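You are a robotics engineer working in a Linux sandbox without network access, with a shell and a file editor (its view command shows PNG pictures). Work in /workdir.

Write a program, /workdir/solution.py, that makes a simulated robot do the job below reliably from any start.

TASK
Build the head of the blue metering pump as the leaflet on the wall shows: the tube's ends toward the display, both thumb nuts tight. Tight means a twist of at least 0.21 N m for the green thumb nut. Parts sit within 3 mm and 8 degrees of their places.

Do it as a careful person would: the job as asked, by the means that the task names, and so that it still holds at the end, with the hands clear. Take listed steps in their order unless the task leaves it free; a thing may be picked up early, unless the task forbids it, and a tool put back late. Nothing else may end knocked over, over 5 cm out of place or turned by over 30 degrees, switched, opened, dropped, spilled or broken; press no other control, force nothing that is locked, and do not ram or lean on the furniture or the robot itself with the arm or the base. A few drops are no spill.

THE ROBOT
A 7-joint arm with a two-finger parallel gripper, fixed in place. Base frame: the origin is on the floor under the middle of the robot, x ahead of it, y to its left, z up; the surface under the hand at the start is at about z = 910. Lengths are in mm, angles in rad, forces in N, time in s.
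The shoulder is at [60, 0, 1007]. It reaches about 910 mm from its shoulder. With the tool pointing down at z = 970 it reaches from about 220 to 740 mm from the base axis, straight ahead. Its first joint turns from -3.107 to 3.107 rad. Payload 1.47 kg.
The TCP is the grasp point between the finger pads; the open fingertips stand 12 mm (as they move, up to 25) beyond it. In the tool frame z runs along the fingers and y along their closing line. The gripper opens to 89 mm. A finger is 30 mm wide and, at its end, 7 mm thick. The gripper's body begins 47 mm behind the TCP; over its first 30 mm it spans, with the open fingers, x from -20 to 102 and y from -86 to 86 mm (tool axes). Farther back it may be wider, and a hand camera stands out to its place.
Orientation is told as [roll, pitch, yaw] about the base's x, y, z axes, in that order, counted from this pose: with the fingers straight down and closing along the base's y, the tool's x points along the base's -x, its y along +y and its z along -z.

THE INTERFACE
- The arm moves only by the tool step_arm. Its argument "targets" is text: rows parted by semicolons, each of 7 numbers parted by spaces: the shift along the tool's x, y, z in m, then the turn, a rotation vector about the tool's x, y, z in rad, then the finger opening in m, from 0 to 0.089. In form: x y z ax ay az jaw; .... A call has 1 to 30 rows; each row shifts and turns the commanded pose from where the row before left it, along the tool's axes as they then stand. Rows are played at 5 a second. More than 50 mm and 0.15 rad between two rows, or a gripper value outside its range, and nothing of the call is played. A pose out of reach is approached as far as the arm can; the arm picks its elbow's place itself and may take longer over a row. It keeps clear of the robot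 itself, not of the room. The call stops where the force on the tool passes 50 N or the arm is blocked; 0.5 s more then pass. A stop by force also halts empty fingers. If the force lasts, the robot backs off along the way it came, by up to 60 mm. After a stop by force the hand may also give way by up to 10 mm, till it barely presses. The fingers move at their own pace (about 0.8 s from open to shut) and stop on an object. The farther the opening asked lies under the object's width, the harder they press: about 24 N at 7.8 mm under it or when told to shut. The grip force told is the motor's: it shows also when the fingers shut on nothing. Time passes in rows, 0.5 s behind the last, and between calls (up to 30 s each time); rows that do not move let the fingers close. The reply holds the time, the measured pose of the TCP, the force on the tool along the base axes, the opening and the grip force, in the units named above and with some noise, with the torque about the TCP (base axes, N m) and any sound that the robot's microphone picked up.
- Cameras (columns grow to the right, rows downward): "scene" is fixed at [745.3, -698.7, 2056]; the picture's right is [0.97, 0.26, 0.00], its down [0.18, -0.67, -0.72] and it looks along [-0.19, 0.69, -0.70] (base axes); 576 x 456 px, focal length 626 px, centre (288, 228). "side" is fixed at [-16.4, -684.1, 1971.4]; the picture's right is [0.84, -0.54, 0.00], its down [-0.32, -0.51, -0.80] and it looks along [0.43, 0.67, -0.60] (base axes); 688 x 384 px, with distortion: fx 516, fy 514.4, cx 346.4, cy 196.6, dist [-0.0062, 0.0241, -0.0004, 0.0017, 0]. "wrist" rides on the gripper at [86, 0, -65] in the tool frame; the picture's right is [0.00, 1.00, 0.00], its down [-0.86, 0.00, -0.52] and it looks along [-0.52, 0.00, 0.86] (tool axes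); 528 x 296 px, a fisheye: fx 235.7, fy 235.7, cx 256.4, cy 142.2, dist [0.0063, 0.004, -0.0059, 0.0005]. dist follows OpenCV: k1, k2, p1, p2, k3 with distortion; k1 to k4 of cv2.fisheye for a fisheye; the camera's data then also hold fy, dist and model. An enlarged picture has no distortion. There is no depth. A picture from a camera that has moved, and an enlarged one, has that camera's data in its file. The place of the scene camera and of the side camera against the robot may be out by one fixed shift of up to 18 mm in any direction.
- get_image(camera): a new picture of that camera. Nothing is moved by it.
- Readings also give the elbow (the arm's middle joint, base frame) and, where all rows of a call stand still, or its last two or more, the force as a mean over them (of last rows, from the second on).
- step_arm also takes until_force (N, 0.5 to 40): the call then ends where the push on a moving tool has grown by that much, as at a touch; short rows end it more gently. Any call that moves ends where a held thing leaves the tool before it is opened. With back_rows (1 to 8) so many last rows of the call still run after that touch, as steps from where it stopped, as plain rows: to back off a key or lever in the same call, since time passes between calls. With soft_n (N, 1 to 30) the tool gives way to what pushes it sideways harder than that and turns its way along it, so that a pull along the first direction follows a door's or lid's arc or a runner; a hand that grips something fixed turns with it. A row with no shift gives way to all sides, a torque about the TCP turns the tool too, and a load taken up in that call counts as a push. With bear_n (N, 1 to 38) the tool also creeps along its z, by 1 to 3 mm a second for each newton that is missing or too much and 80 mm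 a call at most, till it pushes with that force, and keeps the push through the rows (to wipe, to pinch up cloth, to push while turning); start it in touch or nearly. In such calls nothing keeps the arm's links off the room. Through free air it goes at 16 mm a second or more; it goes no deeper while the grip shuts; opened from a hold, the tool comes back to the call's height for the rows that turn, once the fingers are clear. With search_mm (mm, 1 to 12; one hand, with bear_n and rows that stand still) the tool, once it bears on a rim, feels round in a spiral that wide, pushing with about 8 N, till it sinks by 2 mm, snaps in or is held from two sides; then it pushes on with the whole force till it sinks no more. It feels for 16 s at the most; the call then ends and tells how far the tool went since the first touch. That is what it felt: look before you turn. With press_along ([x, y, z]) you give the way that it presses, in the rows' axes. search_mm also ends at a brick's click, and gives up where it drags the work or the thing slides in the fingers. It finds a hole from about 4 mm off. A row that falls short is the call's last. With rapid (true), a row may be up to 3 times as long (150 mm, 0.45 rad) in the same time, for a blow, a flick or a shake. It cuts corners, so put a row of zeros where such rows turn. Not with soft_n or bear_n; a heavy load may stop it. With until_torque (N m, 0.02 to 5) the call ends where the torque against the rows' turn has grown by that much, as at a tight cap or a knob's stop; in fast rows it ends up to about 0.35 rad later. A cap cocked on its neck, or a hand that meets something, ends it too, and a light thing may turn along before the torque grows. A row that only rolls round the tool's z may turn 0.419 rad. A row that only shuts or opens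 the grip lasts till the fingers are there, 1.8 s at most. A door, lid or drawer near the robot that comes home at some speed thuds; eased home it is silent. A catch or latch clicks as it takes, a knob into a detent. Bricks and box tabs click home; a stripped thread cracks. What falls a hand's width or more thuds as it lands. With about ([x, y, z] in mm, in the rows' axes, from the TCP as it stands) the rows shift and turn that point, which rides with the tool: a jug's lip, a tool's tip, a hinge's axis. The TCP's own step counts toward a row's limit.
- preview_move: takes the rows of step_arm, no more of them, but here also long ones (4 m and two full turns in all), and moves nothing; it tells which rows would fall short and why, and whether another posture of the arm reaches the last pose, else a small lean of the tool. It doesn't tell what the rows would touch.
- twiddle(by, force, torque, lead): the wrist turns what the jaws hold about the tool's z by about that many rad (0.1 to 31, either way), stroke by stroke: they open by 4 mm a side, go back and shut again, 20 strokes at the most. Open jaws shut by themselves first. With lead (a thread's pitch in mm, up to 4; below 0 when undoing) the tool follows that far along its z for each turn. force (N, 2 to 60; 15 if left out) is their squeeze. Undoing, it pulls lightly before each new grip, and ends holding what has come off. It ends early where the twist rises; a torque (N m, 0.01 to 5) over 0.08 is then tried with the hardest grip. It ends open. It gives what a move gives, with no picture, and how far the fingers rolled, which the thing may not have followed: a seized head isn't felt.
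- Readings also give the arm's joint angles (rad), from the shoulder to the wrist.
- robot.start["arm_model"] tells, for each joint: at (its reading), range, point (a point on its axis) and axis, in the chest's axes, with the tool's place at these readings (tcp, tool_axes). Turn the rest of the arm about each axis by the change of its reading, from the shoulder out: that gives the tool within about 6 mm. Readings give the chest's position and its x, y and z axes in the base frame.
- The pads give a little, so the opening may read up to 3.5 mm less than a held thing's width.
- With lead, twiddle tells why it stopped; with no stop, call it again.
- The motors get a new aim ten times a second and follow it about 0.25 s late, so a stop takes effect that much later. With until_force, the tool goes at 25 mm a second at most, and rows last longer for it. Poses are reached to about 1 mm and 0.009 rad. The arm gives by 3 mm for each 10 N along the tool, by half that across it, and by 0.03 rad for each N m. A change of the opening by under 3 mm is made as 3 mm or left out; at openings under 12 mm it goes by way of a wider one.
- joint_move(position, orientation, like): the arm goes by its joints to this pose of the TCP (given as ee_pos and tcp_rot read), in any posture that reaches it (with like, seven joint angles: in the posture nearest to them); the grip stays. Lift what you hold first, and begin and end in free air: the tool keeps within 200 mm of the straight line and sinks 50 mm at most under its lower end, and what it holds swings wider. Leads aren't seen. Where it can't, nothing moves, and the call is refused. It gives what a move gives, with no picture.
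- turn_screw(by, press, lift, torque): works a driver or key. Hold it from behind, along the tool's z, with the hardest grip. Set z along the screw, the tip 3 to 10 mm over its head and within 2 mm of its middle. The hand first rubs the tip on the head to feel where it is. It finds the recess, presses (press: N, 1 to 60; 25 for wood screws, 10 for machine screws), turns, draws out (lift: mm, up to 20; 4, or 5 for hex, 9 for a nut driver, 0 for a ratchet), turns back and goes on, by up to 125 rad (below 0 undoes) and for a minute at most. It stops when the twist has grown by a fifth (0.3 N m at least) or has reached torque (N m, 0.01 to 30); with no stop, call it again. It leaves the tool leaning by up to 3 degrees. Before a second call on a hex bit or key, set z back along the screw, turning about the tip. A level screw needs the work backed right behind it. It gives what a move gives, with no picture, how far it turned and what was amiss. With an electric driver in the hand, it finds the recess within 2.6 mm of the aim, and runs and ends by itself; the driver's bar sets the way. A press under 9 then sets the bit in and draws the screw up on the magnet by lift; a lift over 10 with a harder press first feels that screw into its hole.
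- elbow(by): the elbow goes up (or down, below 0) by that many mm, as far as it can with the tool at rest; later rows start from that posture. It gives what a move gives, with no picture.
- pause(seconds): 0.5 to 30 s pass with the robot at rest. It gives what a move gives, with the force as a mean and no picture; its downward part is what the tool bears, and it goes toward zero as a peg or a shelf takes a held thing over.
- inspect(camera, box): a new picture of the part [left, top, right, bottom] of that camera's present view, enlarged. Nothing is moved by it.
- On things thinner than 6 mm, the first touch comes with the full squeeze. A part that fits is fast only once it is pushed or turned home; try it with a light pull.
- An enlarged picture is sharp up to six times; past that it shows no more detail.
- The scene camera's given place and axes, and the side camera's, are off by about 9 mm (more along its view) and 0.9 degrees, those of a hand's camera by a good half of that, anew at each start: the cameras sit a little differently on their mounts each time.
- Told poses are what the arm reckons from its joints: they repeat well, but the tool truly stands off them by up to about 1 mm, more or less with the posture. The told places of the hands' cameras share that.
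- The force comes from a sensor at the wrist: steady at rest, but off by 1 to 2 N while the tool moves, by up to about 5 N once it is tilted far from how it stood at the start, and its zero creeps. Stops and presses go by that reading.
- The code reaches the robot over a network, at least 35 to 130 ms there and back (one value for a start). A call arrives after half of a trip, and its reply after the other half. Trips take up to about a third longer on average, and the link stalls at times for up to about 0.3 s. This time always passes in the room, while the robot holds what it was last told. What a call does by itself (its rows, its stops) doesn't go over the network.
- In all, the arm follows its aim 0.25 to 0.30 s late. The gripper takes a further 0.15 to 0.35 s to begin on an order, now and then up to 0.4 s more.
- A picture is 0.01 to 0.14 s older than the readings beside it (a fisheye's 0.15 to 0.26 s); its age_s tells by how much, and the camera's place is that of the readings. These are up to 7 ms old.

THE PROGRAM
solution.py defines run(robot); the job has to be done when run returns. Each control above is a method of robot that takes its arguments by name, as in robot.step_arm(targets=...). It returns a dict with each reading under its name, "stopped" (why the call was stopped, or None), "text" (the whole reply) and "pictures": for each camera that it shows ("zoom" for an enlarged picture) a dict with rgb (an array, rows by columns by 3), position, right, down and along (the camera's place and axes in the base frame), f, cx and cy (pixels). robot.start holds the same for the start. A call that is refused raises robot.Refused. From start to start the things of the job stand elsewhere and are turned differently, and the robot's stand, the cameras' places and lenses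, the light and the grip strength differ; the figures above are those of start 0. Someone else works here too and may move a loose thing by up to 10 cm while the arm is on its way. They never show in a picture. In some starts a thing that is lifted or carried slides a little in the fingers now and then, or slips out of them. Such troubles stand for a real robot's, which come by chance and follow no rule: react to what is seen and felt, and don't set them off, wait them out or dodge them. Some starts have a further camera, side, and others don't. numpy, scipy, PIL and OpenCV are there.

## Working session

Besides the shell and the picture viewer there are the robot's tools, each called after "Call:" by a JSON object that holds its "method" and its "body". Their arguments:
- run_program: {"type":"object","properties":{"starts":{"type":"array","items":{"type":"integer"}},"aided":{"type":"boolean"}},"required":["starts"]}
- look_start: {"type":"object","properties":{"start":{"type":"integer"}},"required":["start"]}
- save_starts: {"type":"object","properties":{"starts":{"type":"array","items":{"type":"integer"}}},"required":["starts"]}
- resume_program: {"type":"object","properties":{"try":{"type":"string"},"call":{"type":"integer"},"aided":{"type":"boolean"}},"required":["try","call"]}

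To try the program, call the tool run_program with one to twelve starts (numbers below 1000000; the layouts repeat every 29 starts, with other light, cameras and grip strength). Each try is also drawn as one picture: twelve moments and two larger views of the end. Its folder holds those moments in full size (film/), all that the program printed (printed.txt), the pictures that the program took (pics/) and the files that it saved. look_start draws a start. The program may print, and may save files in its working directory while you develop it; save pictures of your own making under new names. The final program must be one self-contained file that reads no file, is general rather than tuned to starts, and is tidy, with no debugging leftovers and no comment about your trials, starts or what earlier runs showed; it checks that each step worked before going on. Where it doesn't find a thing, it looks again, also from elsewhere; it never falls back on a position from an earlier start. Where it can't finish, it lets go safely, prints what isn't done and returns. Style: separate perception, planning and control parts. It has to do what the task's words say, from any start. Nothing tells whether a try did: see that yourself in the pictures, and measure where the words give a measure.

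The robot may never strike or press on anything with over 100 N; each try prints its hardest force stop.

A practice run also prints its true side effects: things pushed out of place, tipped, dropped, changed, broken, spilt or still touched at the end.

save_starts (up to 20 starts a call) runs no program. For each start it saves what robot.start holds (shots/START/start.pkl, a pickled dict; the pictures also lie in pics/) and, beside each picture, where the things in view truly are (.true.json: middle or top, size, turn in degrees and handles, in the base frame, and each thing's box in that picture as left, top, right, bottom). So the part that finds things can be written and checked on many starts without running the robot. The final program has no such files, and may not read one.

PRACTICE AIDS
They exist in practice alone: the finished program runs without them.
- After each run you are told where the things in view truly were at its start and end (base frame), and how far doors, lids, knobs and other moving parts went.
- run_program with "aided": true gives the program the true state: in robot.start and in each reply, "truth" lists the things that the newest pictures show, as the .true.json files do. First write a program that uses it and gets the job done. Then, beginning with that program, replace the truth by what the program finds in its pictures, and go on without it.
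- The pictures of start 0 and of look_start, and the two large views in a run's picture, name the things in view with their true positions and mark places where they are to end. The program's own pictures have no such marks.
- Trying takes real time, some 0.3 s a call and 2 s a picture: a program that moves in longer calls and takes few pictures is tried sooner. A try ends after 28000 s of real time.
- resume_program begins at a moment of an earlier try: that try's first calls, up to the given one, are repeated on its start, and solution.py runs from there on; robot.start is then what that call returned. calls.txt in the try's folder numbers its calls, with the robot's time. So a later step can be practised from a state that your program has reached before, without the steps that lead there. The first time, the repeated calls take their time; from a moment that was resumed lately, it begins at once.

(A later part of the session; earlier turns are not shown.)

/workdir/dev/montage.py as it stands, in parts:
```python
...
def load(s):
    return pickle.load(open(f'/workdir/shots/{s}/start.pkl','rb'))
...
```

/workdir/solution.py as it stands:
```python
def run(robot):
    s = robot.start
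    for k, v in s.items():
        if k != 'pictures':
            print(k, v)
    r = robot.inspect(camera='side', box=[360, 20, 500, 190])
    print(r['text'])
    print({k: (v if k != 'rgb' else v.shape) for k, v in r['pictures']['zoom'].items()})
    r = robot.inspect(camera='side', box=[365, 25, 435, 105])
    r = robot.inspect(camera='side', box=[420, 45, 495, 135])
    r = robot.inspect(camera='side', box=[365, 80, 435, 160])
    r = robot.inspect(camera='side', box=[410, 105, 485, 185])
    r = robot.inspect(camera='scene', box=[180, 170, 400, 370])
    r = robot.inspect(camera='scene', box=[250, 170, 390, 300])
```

View /workdir/dev/m1.png

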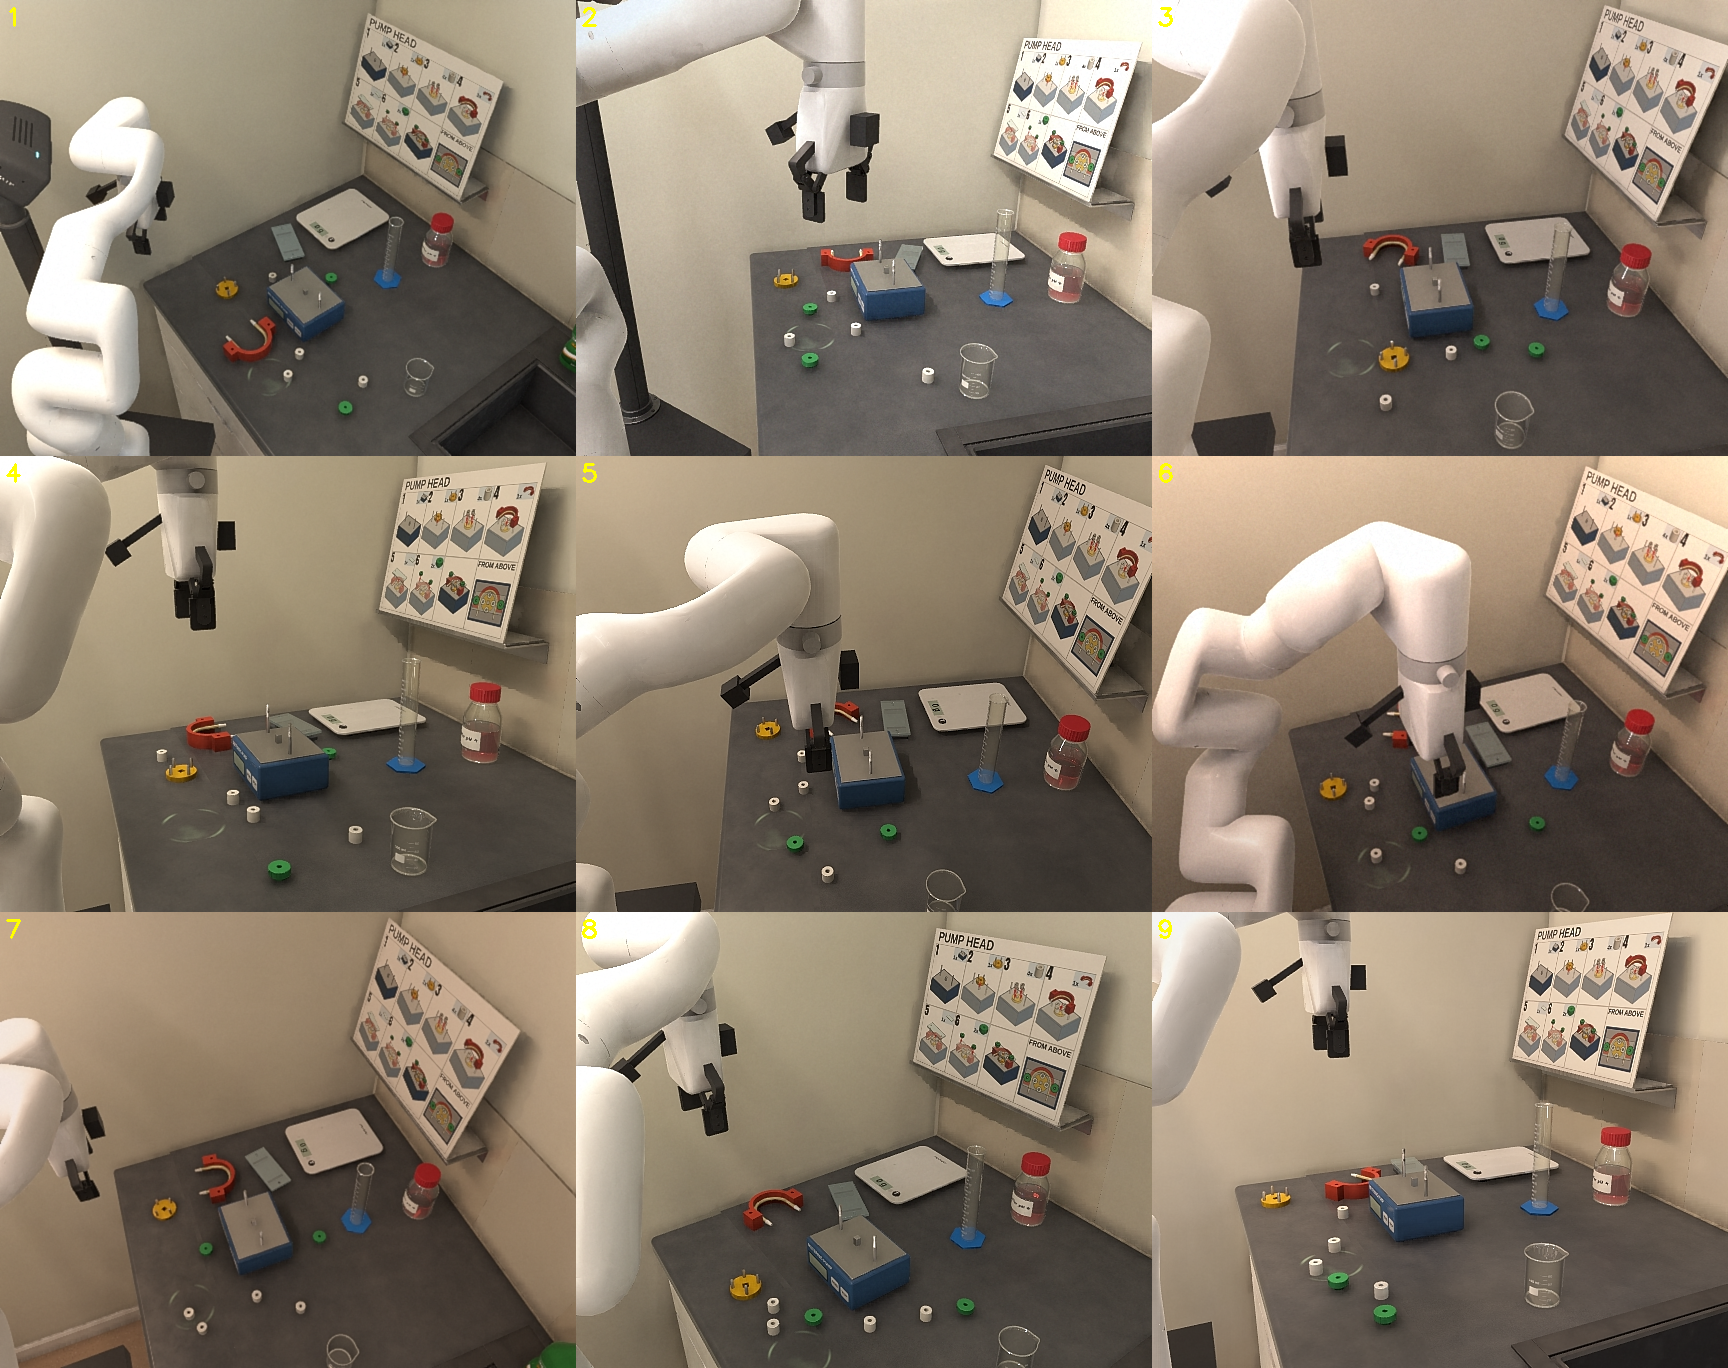

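View /workdir/dev/m2.png

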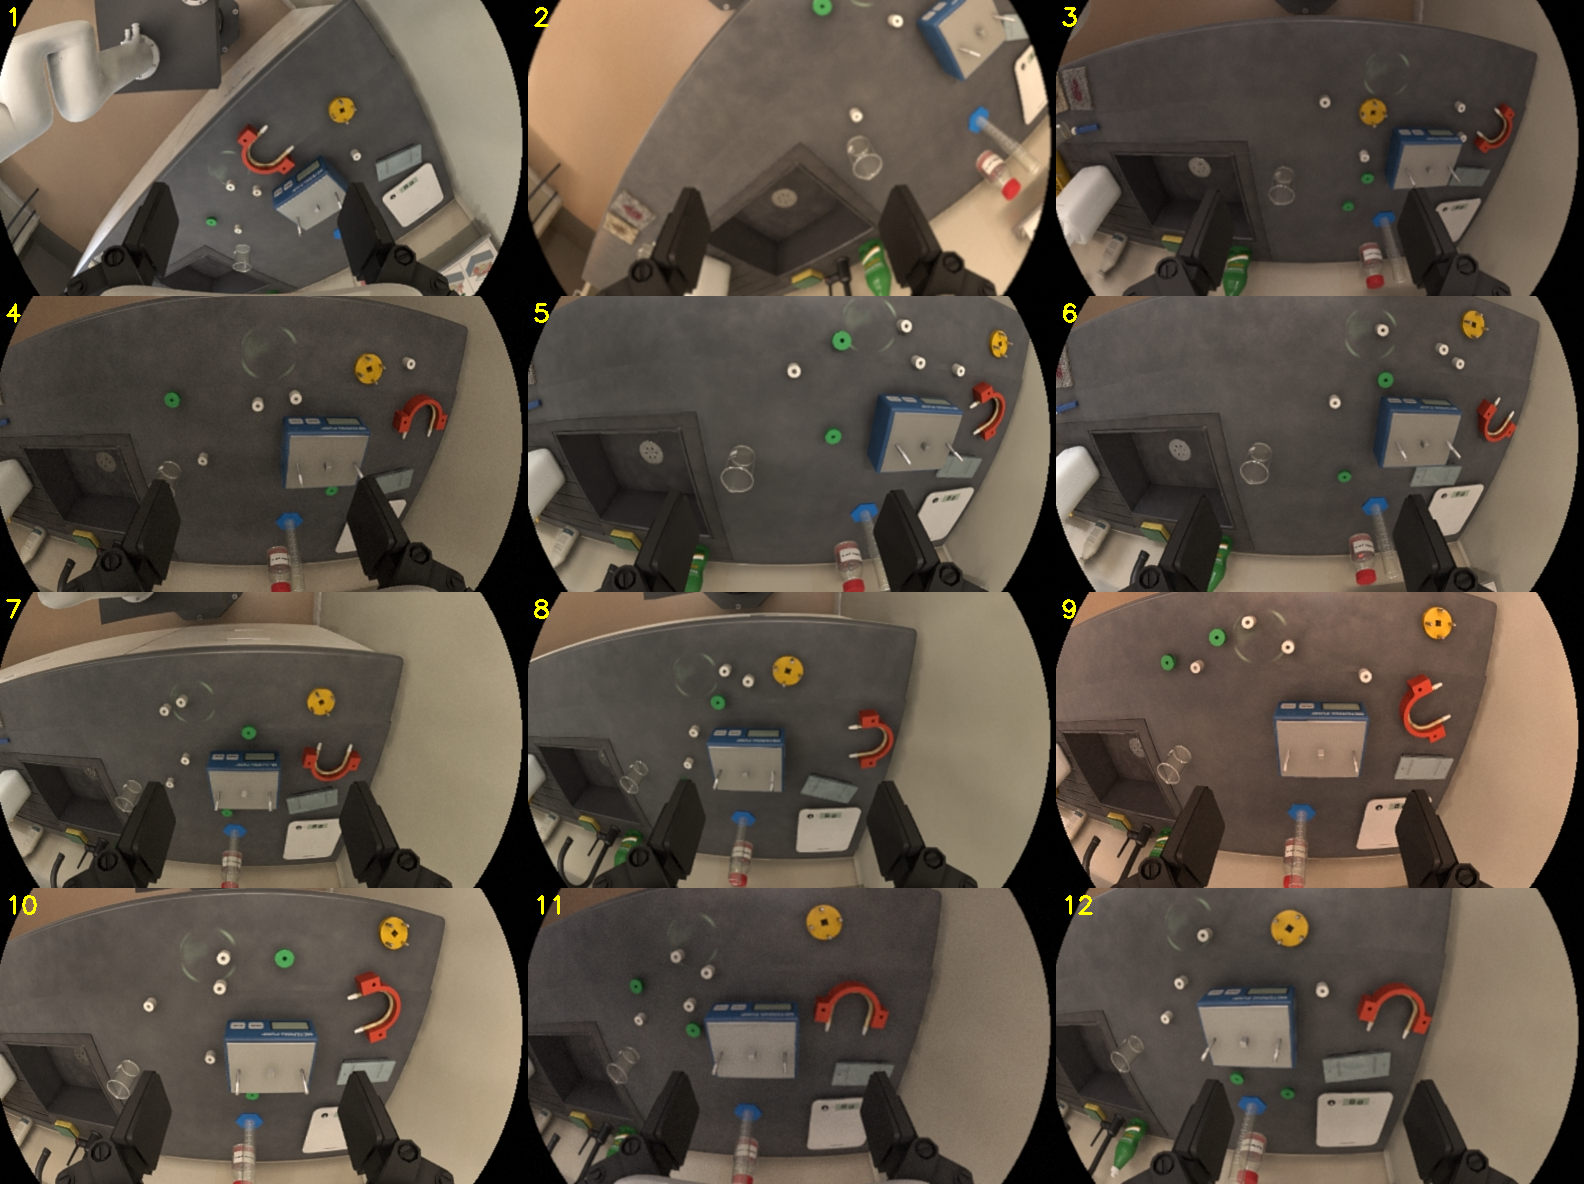

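```bash
cd /workdir; cat > dev/truth.py <<'EOF'
import json, glob, numpy as np
def things(s):
    out=[]
    for f in sorted(glob.glob(f'/workdir/shots/{s}/pics/*.true.json')):
        for t in json.load(open(f))['things']:
            if not any(o['name']==t['name'] and o['centre']==t['centre'] for o in out): out.append(t)
    return out
if __name__=='__main__':
    import sys
    for s in map(int,sys.argv[1:]):
        T=things(s)
        print(s, '; '.join(f"{t['name'].split()[-1]} {int(t['centre'][0])},{int(t['centre'][1])},{int(t['centre'][2])} y{int(t['yaw'])}" for t in sorted(T,key=lambda t:t['name'])))
EOF
python3 dev/truth.py 0 1 2 3 4 5 6 7 8 9 10 11 12 13 14; python3 - <<'EOF'
import sys; sys.path.insert(0,'/workdir/dev')
from truth import things
import collections
c=collections.Counter()
for s in range(15):
    for t in things(s): c[(t['name'],tuple(t['size']),tuple(t['foot_top_z']))]+=1
for k,v in sorted(c.items()): print(k,v)
EOF
```

```text
0 cover 635,305,931 y-92; beaker 580,-90,946 y-30; nut 368,218,918 y-67; nut 390,138,918 y-67; roller 457,104,919 y-21; roller 312,78,919 y-62; roller 274,333,919 y169; roller 547,19,919 y140; cassette 458,492,925 y81; rotor 412,350,924 y43
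1 cover 272,666,931 y-65; nut 470,196,918 y86; nut 402,560,918 y-25; pump 350,449,971 y-45; roller 253,541,919 y-35; roller 355,319,919 y-131; roller 502,267,919 y-103; roller 338,257,919 y52; cassette 240,334,925 y-130; rotor 146,487,924 y25
2 cover 192,752,931 y-72; beaker 509,382,946 y15; nut 246,291,918 y-48; nut 139,430,918 y96; pump 244,555,971 y-45; roller 435,364,919 y-136; roller 143,499,919 y-78; roller 258,418,919 y-86; roller 175,322,919 y44; cassette 66,671,925 y-144; rotor 9,507,924 y171
3 cover 593,453,931 y-97; beaker 580,-40,946 y-30; nut 678,117,918 y9; nut 584,155,918 y141; roller 397,350,919 y157; roller 522,140,919 y-159; roller 395,50,919 y-176; roller 475,381,919 y134; cassette 448,482,925 y-28; rotor 418,147,924 y-87
4 cover 570,411,931 y-79; beaker 530,-90,946 y-30; nut 584,266,918 y-69; nut 364,-50,918 y111; pump 465,220,971 y-90; roller 289,380,919 y73; roller 379,101,919 y178; roller 495,-9,919 y-100; roller 366,165,919 y-168; cassette 398,442,925 y94; rotor 309,296,924 y25
5 cover 611,444,931 y-96; beaker 580,-40,946 y-30; nut 368,123,918 y-28; nut 531,123,918 y90; pump 515,270,971 y-90; roller 394,355,919 y-143; roller 417,53,919 y3; roller 391,261,919 y-3; roller 334,225,919 y166; cassette 468,468,925 y33; rotor 323,462,924 y113
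6 cover 641,264,931 y-92; beaker 580,-140,946 y-30; nut 637,39,918 y68; nut 419,98,918 y-111; pump 515,170,971 y-90; roller 353,205,919 y-10; roller 464,10,919 y-142; roller 376,247,919 y69; roller 332,85,919 y-104; cassette 494,395,925 y-115; rotor 295,271,924 y84
7 cover 604,438,931 y-77; nut 402,281,918 y-59; nut 650,217,918 y-106; pump 515,270,971 y-90; roller 549,82,919 y-166; roller 350,113,919 y-87; roller 473,137,919 y104; roller 333,152,919 y137; cassette 476,461,925 y-96; rotor 337,421,924 y-147
8 cover 614,354,931 y-108; nut 611,-8,918 y45; nut 392,116,918 y-168; pump 515,170,971 y-90; roller 330,136,919 y-150; roller 460,52,919 y-143; roller 351,178,919 y173; roller 548,18,919 y-65; cassette 473,427,925 y10; rotor 333,249,924 y72
9 cover 594,346,931 y-93; nut 368,-155,918 y120; nut 334,-48,918 y154; cylinder 750,80,1010 y-90; pump 515,120,971 y-90; roller 382,-96,919 y-11; roller 314,6,919 y180; roller 403,192,919 y-141; roller 357,67,919 y-172; cassette 462,312,925 y-149; rotor 302,310,924 y98
10 cover 523,383,931 y-90; rest 523,383,919 y-90; nut 587,138,918 y-11; nut 292,189,918 y176; pump 465,170,971 y-90; roller 485,58,919 y71; roller 341,88,919 y92; roller 369,-42,919 y-126; roller 291,97,919 y170; cassette 372,359,925 y22; rotor 236,372,924 y145
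11 cover 611,436,931 y-94; rest 611,436,919 y-94; nut 505,100,918 y22; nut 409,-3,918 y-66; cylinder 750,180,1010 y-90; pump 515,220,971 y-90; roller 363,94,919 y-23; roller 394,145,919 y-21; roller 454,102,919 y-55; roller 480,-18,919 y-19; cassette 463,389,925 y83; rotor 318,333,924 y-162Traceback (most recent call last):
  File "/workdir/dev/truth.py", line 12, in <module>
    print(s, '; '.join(f"{t['name'].split()[-1]} {int(t['centre'][0])},{int(t['centre'][1])},{int(t['centre'][2])} y{int(t['yaw'])}" for t in sorted(T,key=lambda t:t['name'])))
             ~~~~~~~~~^^^^^^^^^^^^^^^^^^^^^^^^^^^^^^^^^^^^^^^^^^^^^^^^^^^^^^^^^^^^^^^^^^^^^^^^^^^^^^^^^^^^^^^^^^^^^^^^^^^^^^^^^^^^^^^^^^^^^^^^^^^^^^^^^^^^^^^^^^^^^^^^^^^^^^^^^
  File "/workdir/dev/truth.py", line 12, in <genexpr>
    print(s, '; '.join(f"{t['name'].split()[-1]} {int(t['centre'][0])},{int(t['centre'][1])},{int(t['centre'][2])} y{int(t['yaw'])}" for t in sorted(T,key=lambda t:t['name'])))
                                                                                                                         ~^^^^^^^
KeyError: 'yaw'
Traceback (most recent call last):
  File "<stdin>", line 6, in <module>
KeyError: 'size'
```

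```bash
cd /workdir; sed -i "s/int(t\['yaw'\])/int(t.get('yaw',999))/" dev/truth.py; python3 dev/truth.py 12 13 14; python3 - <<'EOF'
import sys; sys.path.insert(0,'/workdir/dev')
from truth import things
import collections
c=collections.Counter()
for s in range(15):
    for t in things(s):
        if 'size' not in t: print(s,t); continue
        c[(t['name'],tuple(t['size']),tuple(t['foot_top_z']))]+=1
for k,v in sorted(c.items()): print(k,v)
print([t for t in things(10) if 'pump' in t['name'].split()[-1] or 'rest' in t['name']])
EOF
```

```text
12 cover 612,309,931 y-82; rest 612,309,919 y-82; nut 692,170,918 y-152; nut 653,64,918 y69; button 714,265,929 y999; cylinder 750,80,1010 y-90; pump 515,120,971 y-90; roller 458,238,919 y-73; roller 506,-61,919 y66; roller 437,-7,919 y65; roller 360,54,919 y146; cassette 492,366,925 y77; rotor 360,188,924 y-126
13 cover 557,433,931 y-82; beaker 530,-90,946 y-30; nut 610,295,918 y59; nut 318,-30,918 y-39; pump 465,220,971 y-90; roller 404,76,919 y-127; roller 351,282,919 y-109; roller 268,240,919 y165; roller 371,-18,919 y8; cassette 325,446,925 y-3; rotor 277,109,924 y-106
14 cover 597,323,931 y-78; beaker 580,-190,946 y-30; nut 752,8,918 y87; nut 674,-48,918 y-134; roller 332,-20,919 y-141; roller 368,-72,919 y53; roller 511,-180,919 y-33; roller 334,33,919 y-11; cassette 331,143,925 y84; rotor 385,332,924 y-137
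12 {'name': 'kitchen scale tare button', 'centre': [714.0, 265.0, 929.0], 'handles': [[714.0, 265.0, 931.0]], 'moves': 'slides', 'axis': [0.0, 0.0, -1.0], 'now': -0.0, 'shut_open': [0.0, 2.0], 'box': [306, 264, 314, 270]}
('clear pump cover', (128.0, 56.0, 6.0), (928.0, 934.0)) 15
('cover rest', (110.0, 50.0, 18.0), (910.0, 928.0)) 3
('dirty beaker', (54.0, 53.0, 71.0), (910.0, 981.0)) 8
('green thumb nut', (28.0, 28.0, 16.0), (910.0, 926.0)) 30
('medium measuring cylinder', (71.0, 62.0, 200.0), (910.0, 1110.0)) 3
('metering pump', (150.0, 125.0, 122.0), (910.0, 1032.0)) 12
('pump roller', (19.0, 19.0, 18.0), (910.0, 928.0)) 60
('red tube cassette', (128.0, 94.0, 30.0), (910.0, 940.0)) 15
('yellow pump rotor', (54.0, 54.0, 28.0), (910.0, 938.0)) 15
[{'name': 'metering pump', 'centre': [465.0, 170.0, 971.0], 'size': [150.0, 125.0, 122.0], 'yaw': -90.0, 'tilt': 0, 'foot_top_z': [910.0, 1032.0], 'box': [255, 270, 332, 363]}, {'name': 'cover rest', 'centre': [523.0, 383.0, 919.0], 'size': [110.0, 50.0, 18.0], 'yaw': -90.0, 'tilt': 0, 'foot_top_z': [910.0, 928.0], 'box': [281, 250, 311, 282]}]
```

```bash
cd /workdir; cat > dev/lib.py <<'EOF'
import numpy as np, cv2, pickle
from scipy.spatial.transform import Rotation as Rot
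np.set_printoptions(precision=3, suppress=True, linewidth=200)
R0 = np.diag([-1., 1., -1.])
def rot_of(rpy): return Rot.from_euler('xyz', rpy).as_matrix() @ R0
def down(yaw, pitch=0.):
    return Rot.from_euler('z', yaw).as_matrix() @ Rot.from_euler('y', pitch).as_matrix() @ R0
class Arm:
    def __init__(s, robot):
        s.r = robot; s.last = robot.start; s.jaw = s.last['width'] if s.last['width']<88 else 89.
    @property
    def p(s): return np.array(s.last['ee_pos'], float)
    @property
    def R(s): return rot_of(s.last['tcp_rot'])
    def rows(s, rows, **kw):
        txt = '; '.join(' '.join(f'{v:.6f}' for v in r) for r in rows)
        s.last = s.r.step_arm(targets=txt, **kw)
        return s.last
    def go(s, p, R=None, jaw=None, step=45., astep=0.14, **kw):
        p0, Ra = s.p, s.R
        if R is None: R = Ra
        if jaw is not None: s.jaw = jaw
        p = np.array(p, float)
        rv = Rot.from_matrix(Ra.T @ R).as_rotvec()
        n = int(max(1, np.ceil(np.linalg.norm(p - p0) / step), np.ceil(np.linalg.norm(rv) / astep)))
        rows = []; Rc = Ra
        for i in range(n):
            rows.append([*(Rc.T @ (p - p0) / n / 1000), *(rv / n), s.jaw / 1000])
            Rc = Rc @ Rot.from_rotvec(rv / n).as_matrix()
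        for i in range(0, n, 30):
            s.rows(rows[i:i + 30], **kw)
            if s.last['stopped']: print('STOPPED', s.last['stopped']); break
        return s.last
    def grip(s, jaw):
        s.jaw = jaw
        return s.rows([[0, 0, 0, 0, 0, 0, jaw / 1000]])
    def show(s, tag=''):
        l = s.last
        print(tag, 't', l['time_s'], 'p', l['ee_pos'], 'r', l['tcp_rot'], 'F', l['ft_force'], 'T', l['ft_torque'], 'w', l['width'], 'g', l['grasp_force'], 'stop', l['stopped'])
def fish_px(Pc, f=235.7, cx=256.4, cy=142.2, k=(0.0063, 0.004, -0.0059, 0.0005)):
    r = np.hypot(Pc[0], Pc[1]); th = np.arctan2(r, Pc[2])
    td = th * (1 + k[0]*th**2 + k[1]*th**4 + k[2]*th**6 + k[3]*th**8)
    return np.array([cx + f * td * Pc[0] / max(r,1e-9), cy + f * td * Pc[1] / max(r,1e-9)])
CAM_P = np.array([86., 0, -65]); CAM_R = np.array([[0,1,0],[-0.8562,0,-0.5168],[-0.5168,0,0.8562]])
def zoom_at(arm, P, half=44):
    Pc = CAM_R @ (arm.R.T @ (np.array(P) - arm.p) - CAM_P)
    u, v = fish_px(Pc)
    hw = half; hh = half * 296 / 528
    box = [int(round(u - hw)), int(round(v - hh)), int(round(u + hw)), int(round(v + hh))]
    return arm.r.inspect(camera='wrist', box=box)
def look_from_above(arm, P, d, yaw=0., pitch=0.543):
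    R = down(yaw, pitch)
    along = R @ CAM_R[2]
    cam = np.array(P) - d * along
    return cam - R @ CAM_P, R
EOF
cat > dev/e1.py <<'EOF'
def run(robot):
    a = Arm(robot)
    a.go([420, 220, 1150], down(0)); a.show(); print(a.last['text']); print(list(a.last['pictures']))
    r = robot.get_image(camera='wrist'); print(r['text'])
    a.go([520, 220, 1090], down(0)); a.show()
    r = robot.get_image(camera='wrist')
    r = zoom_at(a, [515, 220, 990], 110); print(r['text']); print({k:v for k,v in r['pictures']['zoom'].items() if k!='rgb'})
    r = zoom_at(a, [515, 220, 990], 44); print(r['text']); print({k:v for k,v in r['pictures']['zoom'].items() if k!='rgb'})
    r = zoom_at(a, [515, 273, 1010], 44)
    p, R = look_from_above(a, [515, 220, 980], 230); print(p)
    a.go(p, R); a.show()
    zoom_at(a, [515, 220, 980], 150)
    for name, P, d, h in [('rotor', [412, 350, 924], 190, 66), ('nut', [368, 218, 926], 190, 44), ('roller', [312, 78, 928], 190, 44), ('cassette', [458, 492, 940], 260, 110), ('cover', [635, 305, 934], 260, 110)]:
        p, R = look_from_above(a, P, d, yaw=0 if name!='cover' else 0.3); print(name, p)
        a.go([a.p[0], a.p[1], 1130]); 
        if name in ('cassette',): p[1] = min(p[1], 440)
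        a.go([p[0], p[1], 1130], R); a.go(p, R); a.show()
        zoom_at(a, P, h)
EOF
cat dev/lib.py dev/e1.py > solution.py
```

```text
(no output)
```

Call:
{"method": "run_program", "body": {"starts": [0], "aided": true}}

```text
start 0: the program crashed; ended at 21 s after 25 calls; force stops 0; side effects: none; picture: runs/003_start0/film.png
truly, at the start (base frame, mm): yellow pump rotor middle [412.0, 350.0, 924.0], turned 43.0 degrees; pump roller middle [457.0, 104.0, 919.0], turned -21.0 degrees; pump roller middle [312.0, 78.0, 919.0], turned -62.0 degrees; pump roller middle [274.0, 333.0, 919.0], turned 169.0 degrees; pump roller middle [547.0, 19.0, 919.0], turned 140.0 degrees; red tube cassette middle [458.0, 492.0, 925.0], turned 81.0 degrees; clear pump cover middle [635.0, 305.0, 931.0], turned -92.0 degrees; green thumb nut middle [368.0, 218.0, 918.0], turned -67.0 degrees; green thumb nut middle [390.0, 138.0, 918.0], turned -67.0 degrees; dirty beaker middle [580.0, -90.0, 946.0], turned -30.0 degrees
truly, at the end (base frame, mm): yellow pump rotor middle [412.0, 350.0, 924.0], turned 43.0 degrees; pump roller middle [457.0, 104.0, 919.0], turned -21.0 degrees; pump roller middle [312.0, 78.0, 919.0], turned -62.0 degrees; pump roller middle [274.0, 333.0, 919.0], turned 169.0 degrees; pump roller middle [547.0, 19.0, 919.0], turned 140.0 degrees; red tube cassette middle [458.0, 492.0, 925.0], turned 81.0 degrees; clear pump cover middle [635.0, 305.0, 931.0], turned -92.0 degrees; green thumb nut middle [368.0, 218.0, 918.0], turned -67.0 degrees; green thumb nut middle [390.0, 138.0, 918.0], turned -67.0 degrees; metering pump middle [515.0, 220.0, 971.0], turned -90.0 degrees; cover rest middle [635.0, 305.0, 919.0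], turned -92.0 degrees; medium measuring cylinder middle [750.0, 180.0, 1010.0], turned -90.0 degrees; kitchen scale tare button middle [714.0, 365.0, 929.0], slid to -0.0 (shut 0.0, open 2.0); top wide drawer middle [472.0, 225.0, 752.0], slid to 0.0 (shut 0.0, open 420.0); dirty beaker middle [580.0, -90.0, 946.0], turned -30.0 degrees
truly, parts that move: kitchen scale tare button slides from 0 (shut) to 2 (open) mm: -0 at the start, -0 to -0 on the way, -0 at the end; top wide drawer slides from 0 (shut) to 420 (open) mm: 0 at the start, 0 to 0 on the way, 0 at the end
0.0]
ft_force: [-0.3, 0.1, -0.2]
ft_torque: [-0.01, -0.04, -0.02]
width: 88.7
grasp_force: 0.1
joint angles: [-1.23, -0.812, 1.035, 1.618, 0.724, 1.915, 3.061]
elbow: [37.9, 198.1, 1228.1]
joints allow a turn about the tool's z of: [0.349, -6.283]
chest position: [-0.2, 0.1, 1007.0]
chest axes: [[1.0, 0.0, 0.0], [0.0, 1.0, 0.0], [0.0, 0.0, 1.0]]
[]
taken
 t 5.1 p [520.5, 221.1, 1088.7] r [0.0, 0.0, 0.0] F [-0.1, 0.2, -0.3] T [-0.03, -0.01, -0.01] w 88.7 g 0.1 stop None
2.13 times; it has an f, cx and cy of its own
{'position': array([ 434.4,  221.4, 1153. ]), 'right': array([0.001, 1.   , 0.001]), 'down': array([ 0.856, -0.001,  0.517]), 'along': array([ 0.517,  0.001, -0.856]), 'f': 501.7, 'cx': 267.7, 'cy': 314.1, 'age_s': 0.207}
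5.86 times; it has an f, cx and cy of its own
{'position': array([ 434.4,  221.4, 1153. ]), 'right': array([0.001, 1.   , 0.001]), 'down': array([ 0.856, -0.001,  0.517]), 'along': array([ 0.517,  0.001, -0.856]), 'f': 1380.7, 'cx': 272.5, 'cy': 385.1, 'age_s': 0.224}
[ 555.03   220.    1109.931]
 t 6.5 p [539.2, 220.5, 1099.9] r [-0.002, 0.291, 0.002] F [0.1, 0.2, -0.2] T [-0.04, 0.02, -0.01] w 88.7 g 0.1 stop None
rotor [ 452.033  350.    1013.928]
 t 8.8 p [528.2, 233.4, 1096.8] r [-0.005, 0.311, 0.007] F [-0.7, 0.6, -0.2] T [-0.07, -0.08, 0.01] w 88.7 g 0.1 stop None
nut [ 408.033  218.    1015.928]
 t 12.4 p [407.7, 217.3, 1016.5] r [0.002, 0.543, 0.003] F [0.0, 0.1, 0.6] T [-0.01, -0.03, 0.0] w 88.7 g 0.1 stop None
roller [ 352.033   78.    1017.928]
 t 16.2 p [351.7, 77.0, 1017.9] r [0.002, 0.547, 0.005] F [0.3, 0.3, -0.4] T [-0.04, 0.06, 0.02] w 88.7 g 0.0 stop None
cassette [ 498.028  492.    1099.934]
 t 20.8 p [424.2, 253.0, 1128.6] r [-0.005, 0.546, -0.003] F [0.2, 0.3, -0.1] T [-0.03, 0.04, 0.01] w 88.7 g 0.1 stop None
Traceback (most recent call last):
  File "solution.py", line 73, in run
    zoom_at(a, P, h)
    ~~~~~~~^^^^^^^^^
  File "solution.py", line 50, in zoom_at
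    return arm.r.inspect(camera='wrist', box=box)
           ~~~~~~~~~~~~~^^^^^^^^^^^^^^^^^^^^^^^^^
Refused: 529 is not a number from 0 to 528
```

```bash
cd /workdir; head -30 runs/003_start0/printed.txt; ls runs/003_start0/pics; python3 - <<'EOF'
import cv2,glob,numpy as np
fs=sorted(glob.glob('/workdir/runs/003_start0/pics/*.png'))[3:]
print(fs)
ims=[cv2.imread(f) for f in fs]
H,W=296,528
M=np.zeros((H*3,W*3,3),np.uint8)
for k,i in enumerate(ims[:9]): M[(k//3)*H:(k//3)*H+i.shape[0],(k%3)*W:(k%3)*W+i.shape[1]]=i
cv2.imwrite('/workdir/dev/m1.png',M)
EOF
```

```text
 t 3.1 p [419.5, 218.8, 1151.6] r [0.0, 0.0, 0.0] F [-0.3, 0.1, -0.2] T [-0.01, -0.04, -0.02] w 88.7 g 0.1 stop None
time_s: 3.1
ee_pos: [419.5, 218.8, 1151.6]
tcp_rot: [0.0, 0.0, 0.0]
ft_force: [-0.3, 0.1, -0.2]
ft_torque: [-0.01, -0.04, -0.02]
width: 88.7
grasp_force: 0.1
joint angles: [-1.23, -0.812, 1.035, 1.618, 0.724, 1.915, 3.061]
elbow: [37.9, 198.1, 1228.1]
joints allow a turn about the tool's z of: [0.349, -6.283]
chest position: [-0.2, 0.1, 1007.0]
chest axes: [[1.0, 0.0, 0.0], [0.0, 1.0, 0.0], [0.0, 0.0, 1.0]]
[]
taken
 t 5.1 p [520.5, 221.1, 1088.7] r [0.0, 0.0, 0.0] F [-0.1, 0.2, -0.3] T [-0.03, -0.01, -0.01] w 88.7 g 0.1 stop None
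2.13 times; it has an f, cx and cy of its own
{'position': array([ 434.4,  221.4, 1153. ]), 'right': array([0.001, 1.   , 0.001]), 'down': array([ 0.856, -0.001,  0.517]), 'along': array([ 0.517,  0.001, -0.856]), 'f': 501.7, 'cx': 267.7, 'cy': 314.1, 'age_s': 0.207}
5.86 times; it has an f, cx and cy of its own
{'position': array([ 434.4,  221.4, 1153. ]), 'right': array([0.001, 1.   , 0.001]), 'down': array([ 0.856, -0.001,  0.517]), 'along': array([ 0.517,  0.001, -0.856]), 'f': 1380.7, 'cx': 272.5, 'cy': 385.1, 'age_s': 0.224}
[ 555.03   220.    1109.931]
 t 6.5 p [539.2, 220.5, 1099.9] r [-0.002, 0.291, 0.002] F [0.1, 0.2, -0.2] T [-0.04, 0.02, -0.01] w 88.7 g 0.1 stop None
rotor [ 452.033  350.    1013.928]
 t 8.8 p [528.2, 233.4, 1096.8] r [-0.005, 0.311, 0.007] F [-0.7, 0.6, -0.2] T [-0.07, -0.08, 0.01] w 88.7 g 0.1 stop None
nut [ 408.033  218.    1015.928]
 t 12.4 p [407.7, 217.3, 1016.5] r [0.002, 0.543, 0.003] F [0.0, 0.1, 0.6] T [-0.01, -0.03, 0.0] w 88.7 g 0.1 stop None
roller [ 352.033   78.    1017.928]
 t 16.2 p [351.7, 77.0, 1017.9] r [0.002, 0.547, 0.005] F [0.3, 0.3, -0.4] T [-0.04, 0.06, 0.02] w 88.7 g 0.0 stop None
cassette [ 498.028  492.    1099.934]
 t 20.8 p [424.2, 253.0, 1128.6] r [-0.005, 0.546, -0.003] F [0.2, 0.3, -0.1] T [-0.03, 0.04, 0.01] w 88.7 g 0.1 stop None
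000_scene.json
000_scene.png
000_side.json
000_side.png
000_wrist.json
000_wrist.png
002_wrist.json
002_wrist.png
005_wrist.json
005_wrist.png
006_zoom.json
006_zoom.png
007_zoom.json
007_zoom.png
008_zoom.json
008_zoom.png
010_zoom.json
010_zoom.png
014_zoom.json
014_zoom.png
019_zoom.json
019_zoom.png
023_zoom.json
023_zoom.png
['/workdir/runs/003_start0/pics/002_wrist.png', '/workdir/runs/003_start0/pics/005_wrist.png', '/workdir/runs/003_start0/pics/006_zoom.png', '/workdir/runs/003_start0/pics/007_zoom.png', '/workdir/runs/003_start0/pics/008_zoom.png', '/workdir/runs/003_start0/pics/010_zoom.png', '/workdir/runs/003_start0/pics/014_zoom.png', '/workdir/runs/003_start0/pics/019_zoom.png', '/workdir/runs/003_start0/pics/023_zoom.png']Traceback (most recent call last):
  File "<stdin>", line 7, in <module>
ValueError: could not broadcast input array from shape (528,528,3) into shape (296,528,3)
```

View /workdir/dev/m1.png

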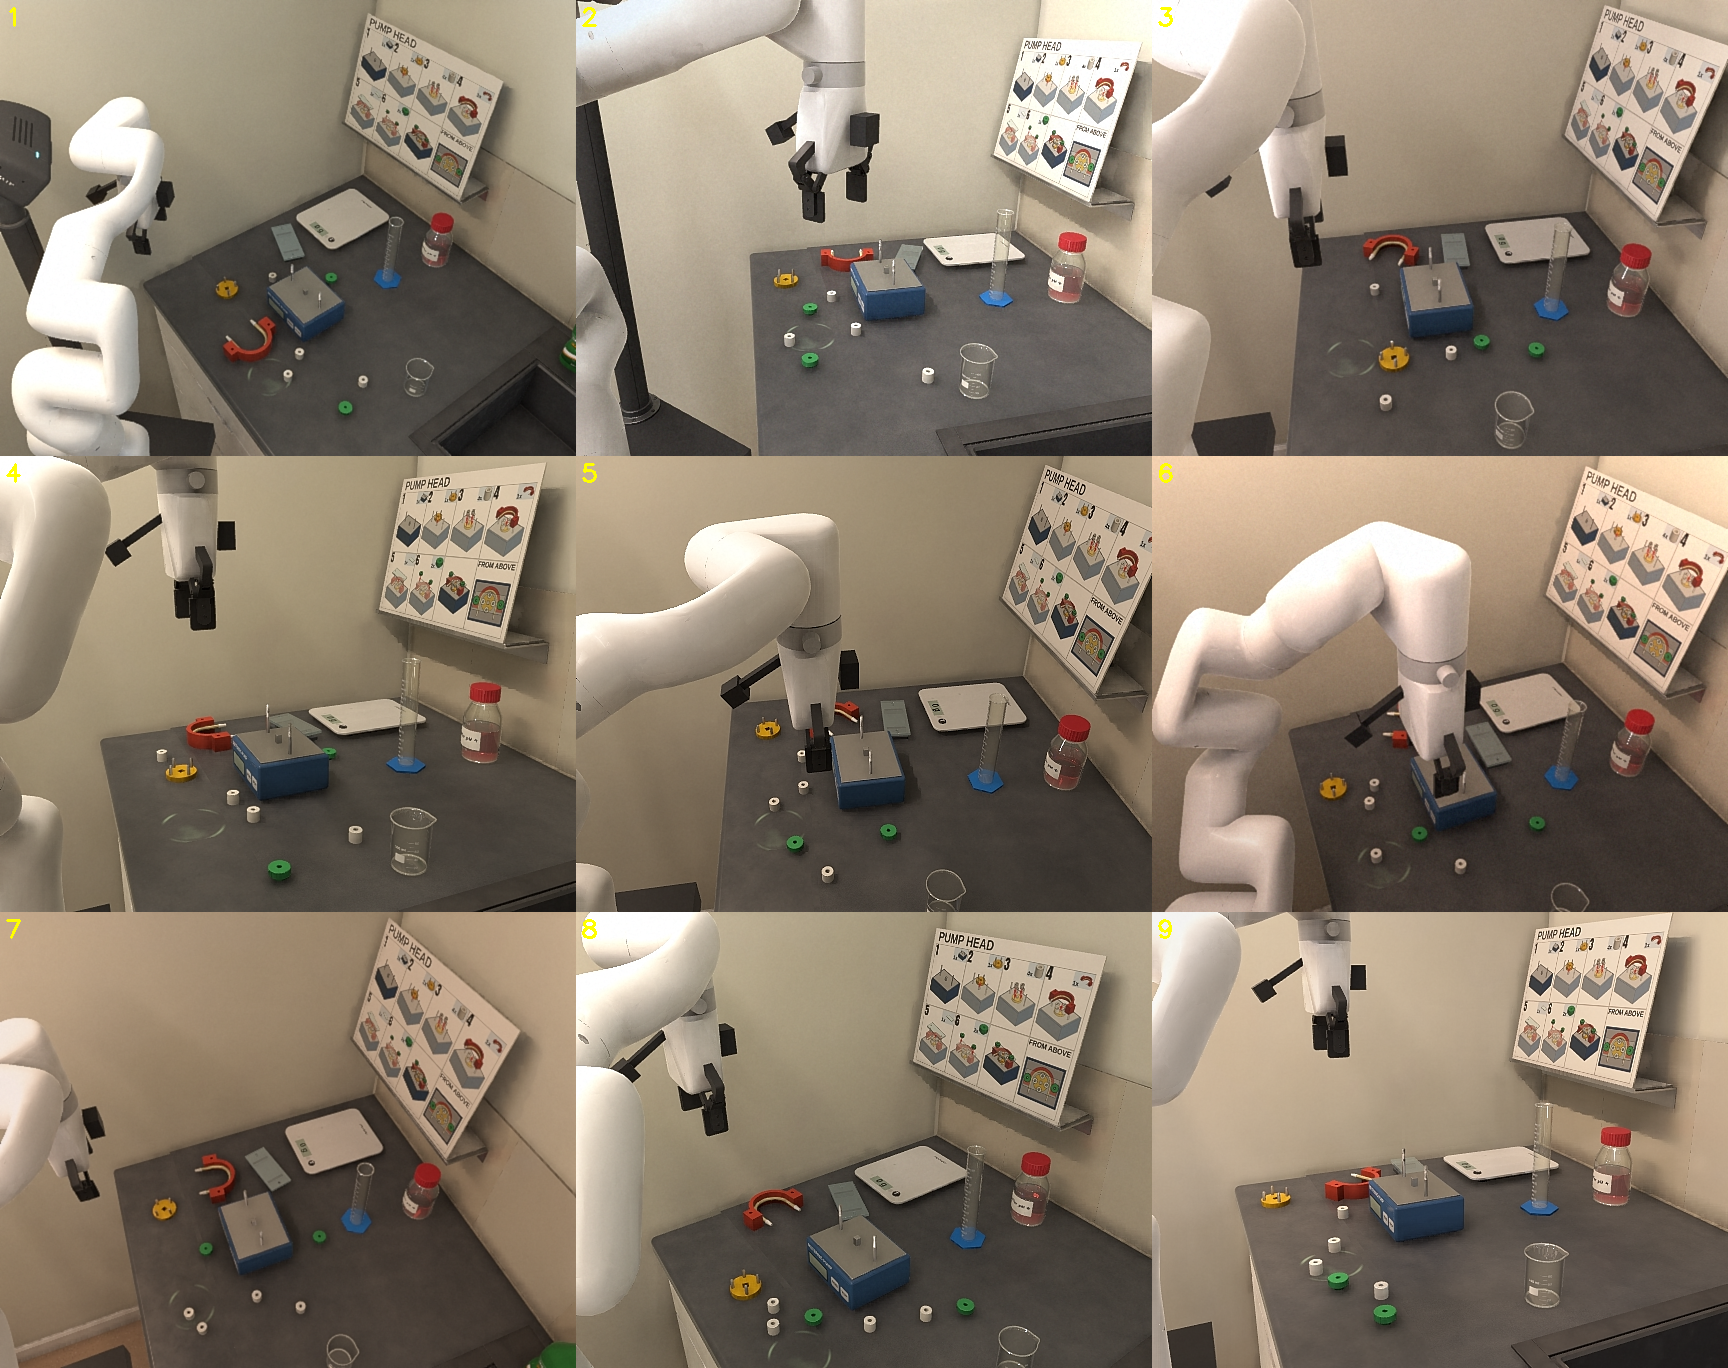

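```bash
cd /workdir; cat > dev/tile.py <<'EOF'
import sys, cv2, numpy as np, os
def tile(ims, n=3, labels=None, scale=1.0):
    ims=[cv2.resize(i,None,fx=scale,fy=scale,interpolation=cv2.INTER_AREA) if scale!=1 else i.copy() for i in ims]
    ims=[cv2.cvtColor(i,cv2.COLOR_GRAY2BGR) if i.ndim==2 else i for i in ims]
    W=max(i.shape[1] for i in ims); rows=[]
    for r in range(0,len(ims),n):
        H=max(i.shape[0] for i in ims[r:r+n]); M=np.zeros((H,n*W,3),np.uint8)
        for k,i in enumerate(ims[r:r+n]):
            if labels is not None: cv2.putText(i,str(labels[r+k]),(3,14),0,0.45,(0,255,255),1)
            M[:i.shape[0],k*W:k*W+i.shape[1]]=i
        rows.append(M)
    return np.vstack(rows)
if __name__=='__main__':
    n=int(sys.argv[1]); sc=float(sys.argv[2]); fs=sys.argv[3:]
    cv2.imwrite('/workdir/dev/m.png', tile([cv2.imread(f) for f in fs], n, [os.path.basename(f)[:-4] for f in fs], sc))
EOF
python3 dev/tile.py 3 1 runs/003_start0/pics/{005_wrist,006_zoom,007_zoom,008_zoom,019_zoom,023_zoom}.png; cat runs/003_start0/pics/007_zoom.json; cat runs/003_start0/pics/005_wrist.json
```

```text
{"position": [434.4, 221.4, 1153.0], "right": [0.0007, 1.0, 0.0014], "down": [0.8562, -0.0013, 0.5167], "along": [0.5167, 0.0008, -0.8562], "f": 1380.7, "cx": 272.5, "cy": 385.1, "age_s": 0.224}{"position": [434.4, 221.4, 1153.1], "right": [0.0007, 1.0, 0.0015], "down": [0.8562, -0.0013, 0.5167], "along": [0.5167, 0.0008, -0.8562], "f": 235.7, "cx": 256.4, "cy": 142.2, "fy": 235.7, "dist": [0.0063, 0.004, -0.0059, 0.0005], "model": "fisheye", "age_s": 0.223}
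```

View /workdir/dev/m.png

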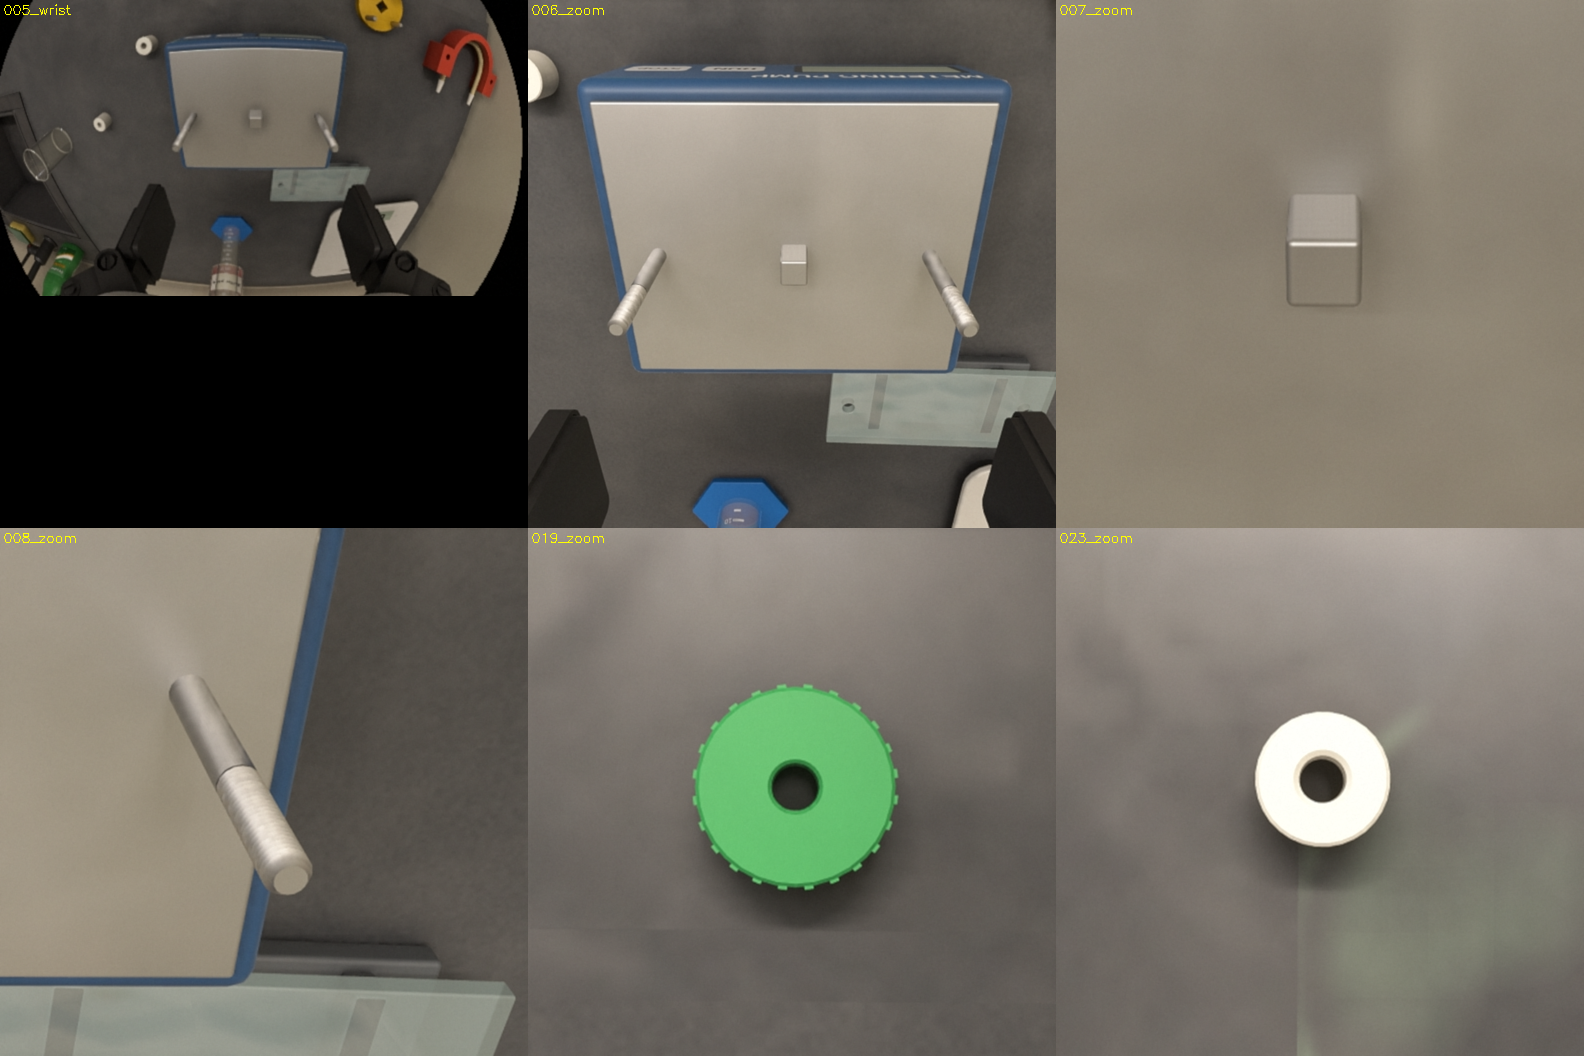

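```bash
cd /workdir; cat >> dev/lib.py <<'EOF'

def planar_like(p, yaw):
    az = np.arctan2(p[1], p[0] - 60); r = np.hypot(p[1], p[0] - 60) - 76; h = p[2] + 246.8 - 1007
    d = min(np.hypot(r, h), 648.)
    a, b = 297.7, 351.2
    j2 = np.arctan2(r, h) - np.arccos((a*a + d*d - b*b) / (2*a*d)) - np.arctan2(52.5, 293)
    j4 = np.arccos((a*a + b*b - d*d) / (2*a*b)) - np.arctan2(52.5, 293) - np.arctan2(77.5, 342.5)
    j7 = (np.pi + az - yaw + np.pi) % (2*np.pi) - np.pi
    return [az, j2, 0., j4, 0., j4 - j2, j7]
def rpy_of(R): return Rot.from_matrix(R @ R0.T).as_euler('xyz')
def jmove(a, p, R, yaw):
    a.last = a.r.joint_move(position=list(map(float, p)), orientation=list(map(float, rpy_of(R))), like=planar_like(p, yaw))
    return a.last
def settle(a, n=2):
    return a.rows([[0,0,0,0,0,0,a.jaw/1000]]*n)
def zoom_at(arm, P, half=44):
    Pc = CAM_R @ (arm.R.T @ (np.array(P) - arm.p) - CAM_P)
    u, v = fish_px(Pc)
    box = [int(max(0,round(u - half))), int(max(0,round(v - half))), int(min(528,round(u + half))), int(min(296,round(v + half)))]
    return arm.r.inspect(camera='wrist', box=box)
def cam_zoom(robot, cam, P, half):
    c = robot.start['pictures'][cam]; d = np.array(P) - c['position']
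    u = c['cx'] + c['f'] * (d @ c['right']) / (d @ c['along']); v = c['cy'] + c['f'] * (d @ c['down']) / (d @ c['along'])
    H, W = c['rgb'].shape[:2]
    return robot.inspect(camera=cam, box=[int(max(0,u-half)), int(max(0,v-half*H/W)), int(min(W,u+half)), int(min(H,v+half*H/W))])
EOF
cat > dev/e2.py <<'EOF'
def run(robot):
    a = Arm(robot); pi=np.pi
    def G(p, R=None, **k):
        a.go(p, R, **k); settle(a); a.show(); print('   ', a.last['joint angles'], np.array(planar_like(a.p, rpy_of(a.R)[2])))
    jmove(a, [500, 220, 1150], down(pi), pi); print(a.last['text'])
    for i in range(3): settle(a,1); a.show()
    for d in (0.2, 0.2, 0.2, -0.2, -0.2, 1, -1):
        a.rows([[d/1000,0,0,0,0,0,0.089]]); a.show(f'step {d}')
    # pump from several sides
    for yaw in (pi, pi/2, 1.0, 3*pi/2, 2*pi-0.1):
        R = down(yaw); 
        G(np.array([520,220,1090]), R)
        zoom_at(a, [520,220,990], 100)
        zoom_at(a, [520,220,990], 44)
    # gripper from the side
    G([500,100,1150], down(1.5*pi+0.26))
    for j in (89, 60, 40, 20, 0):
        a.grip(j); settle(a); a.show()
        cam_zoom(robot, 'scene', a.p+[0,0,40], 90)
        robot.get_image(camera='wrist')
    a.grip(89)
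    for name, P, d, h, yaws in [('rotor', [412, 350, 924], 1040, 60, (1.6, 4.6)), ('cassette', [458, 492, 930], 1080, 100, (1.3, 0.9)), ('cover', [635, 305, 934], 1060, 100, (1.0, 5.8)), ('nut', [368, 218, 920], 990, 44, (5.8,))]:
        for yaw in yaws:
            R = down(yaw)
            p = np.array([P[0], P[1], d]) + R[:,0]*(25 if name in('cassette','cover') else -10)
            G([a.p[0], a.p[1], max(a.p[2],1080)])
            jmove(a, [p[0], p[1], max(d,1070)], R, yaw); settle(a)
            G(p, R)
            zoom_at(a, P, h)
            if h>60: zoom_at(a, P, 50)
EOF
cat dev/lib.py dev/e2.py > solution.py
```

```text
(no output)
```

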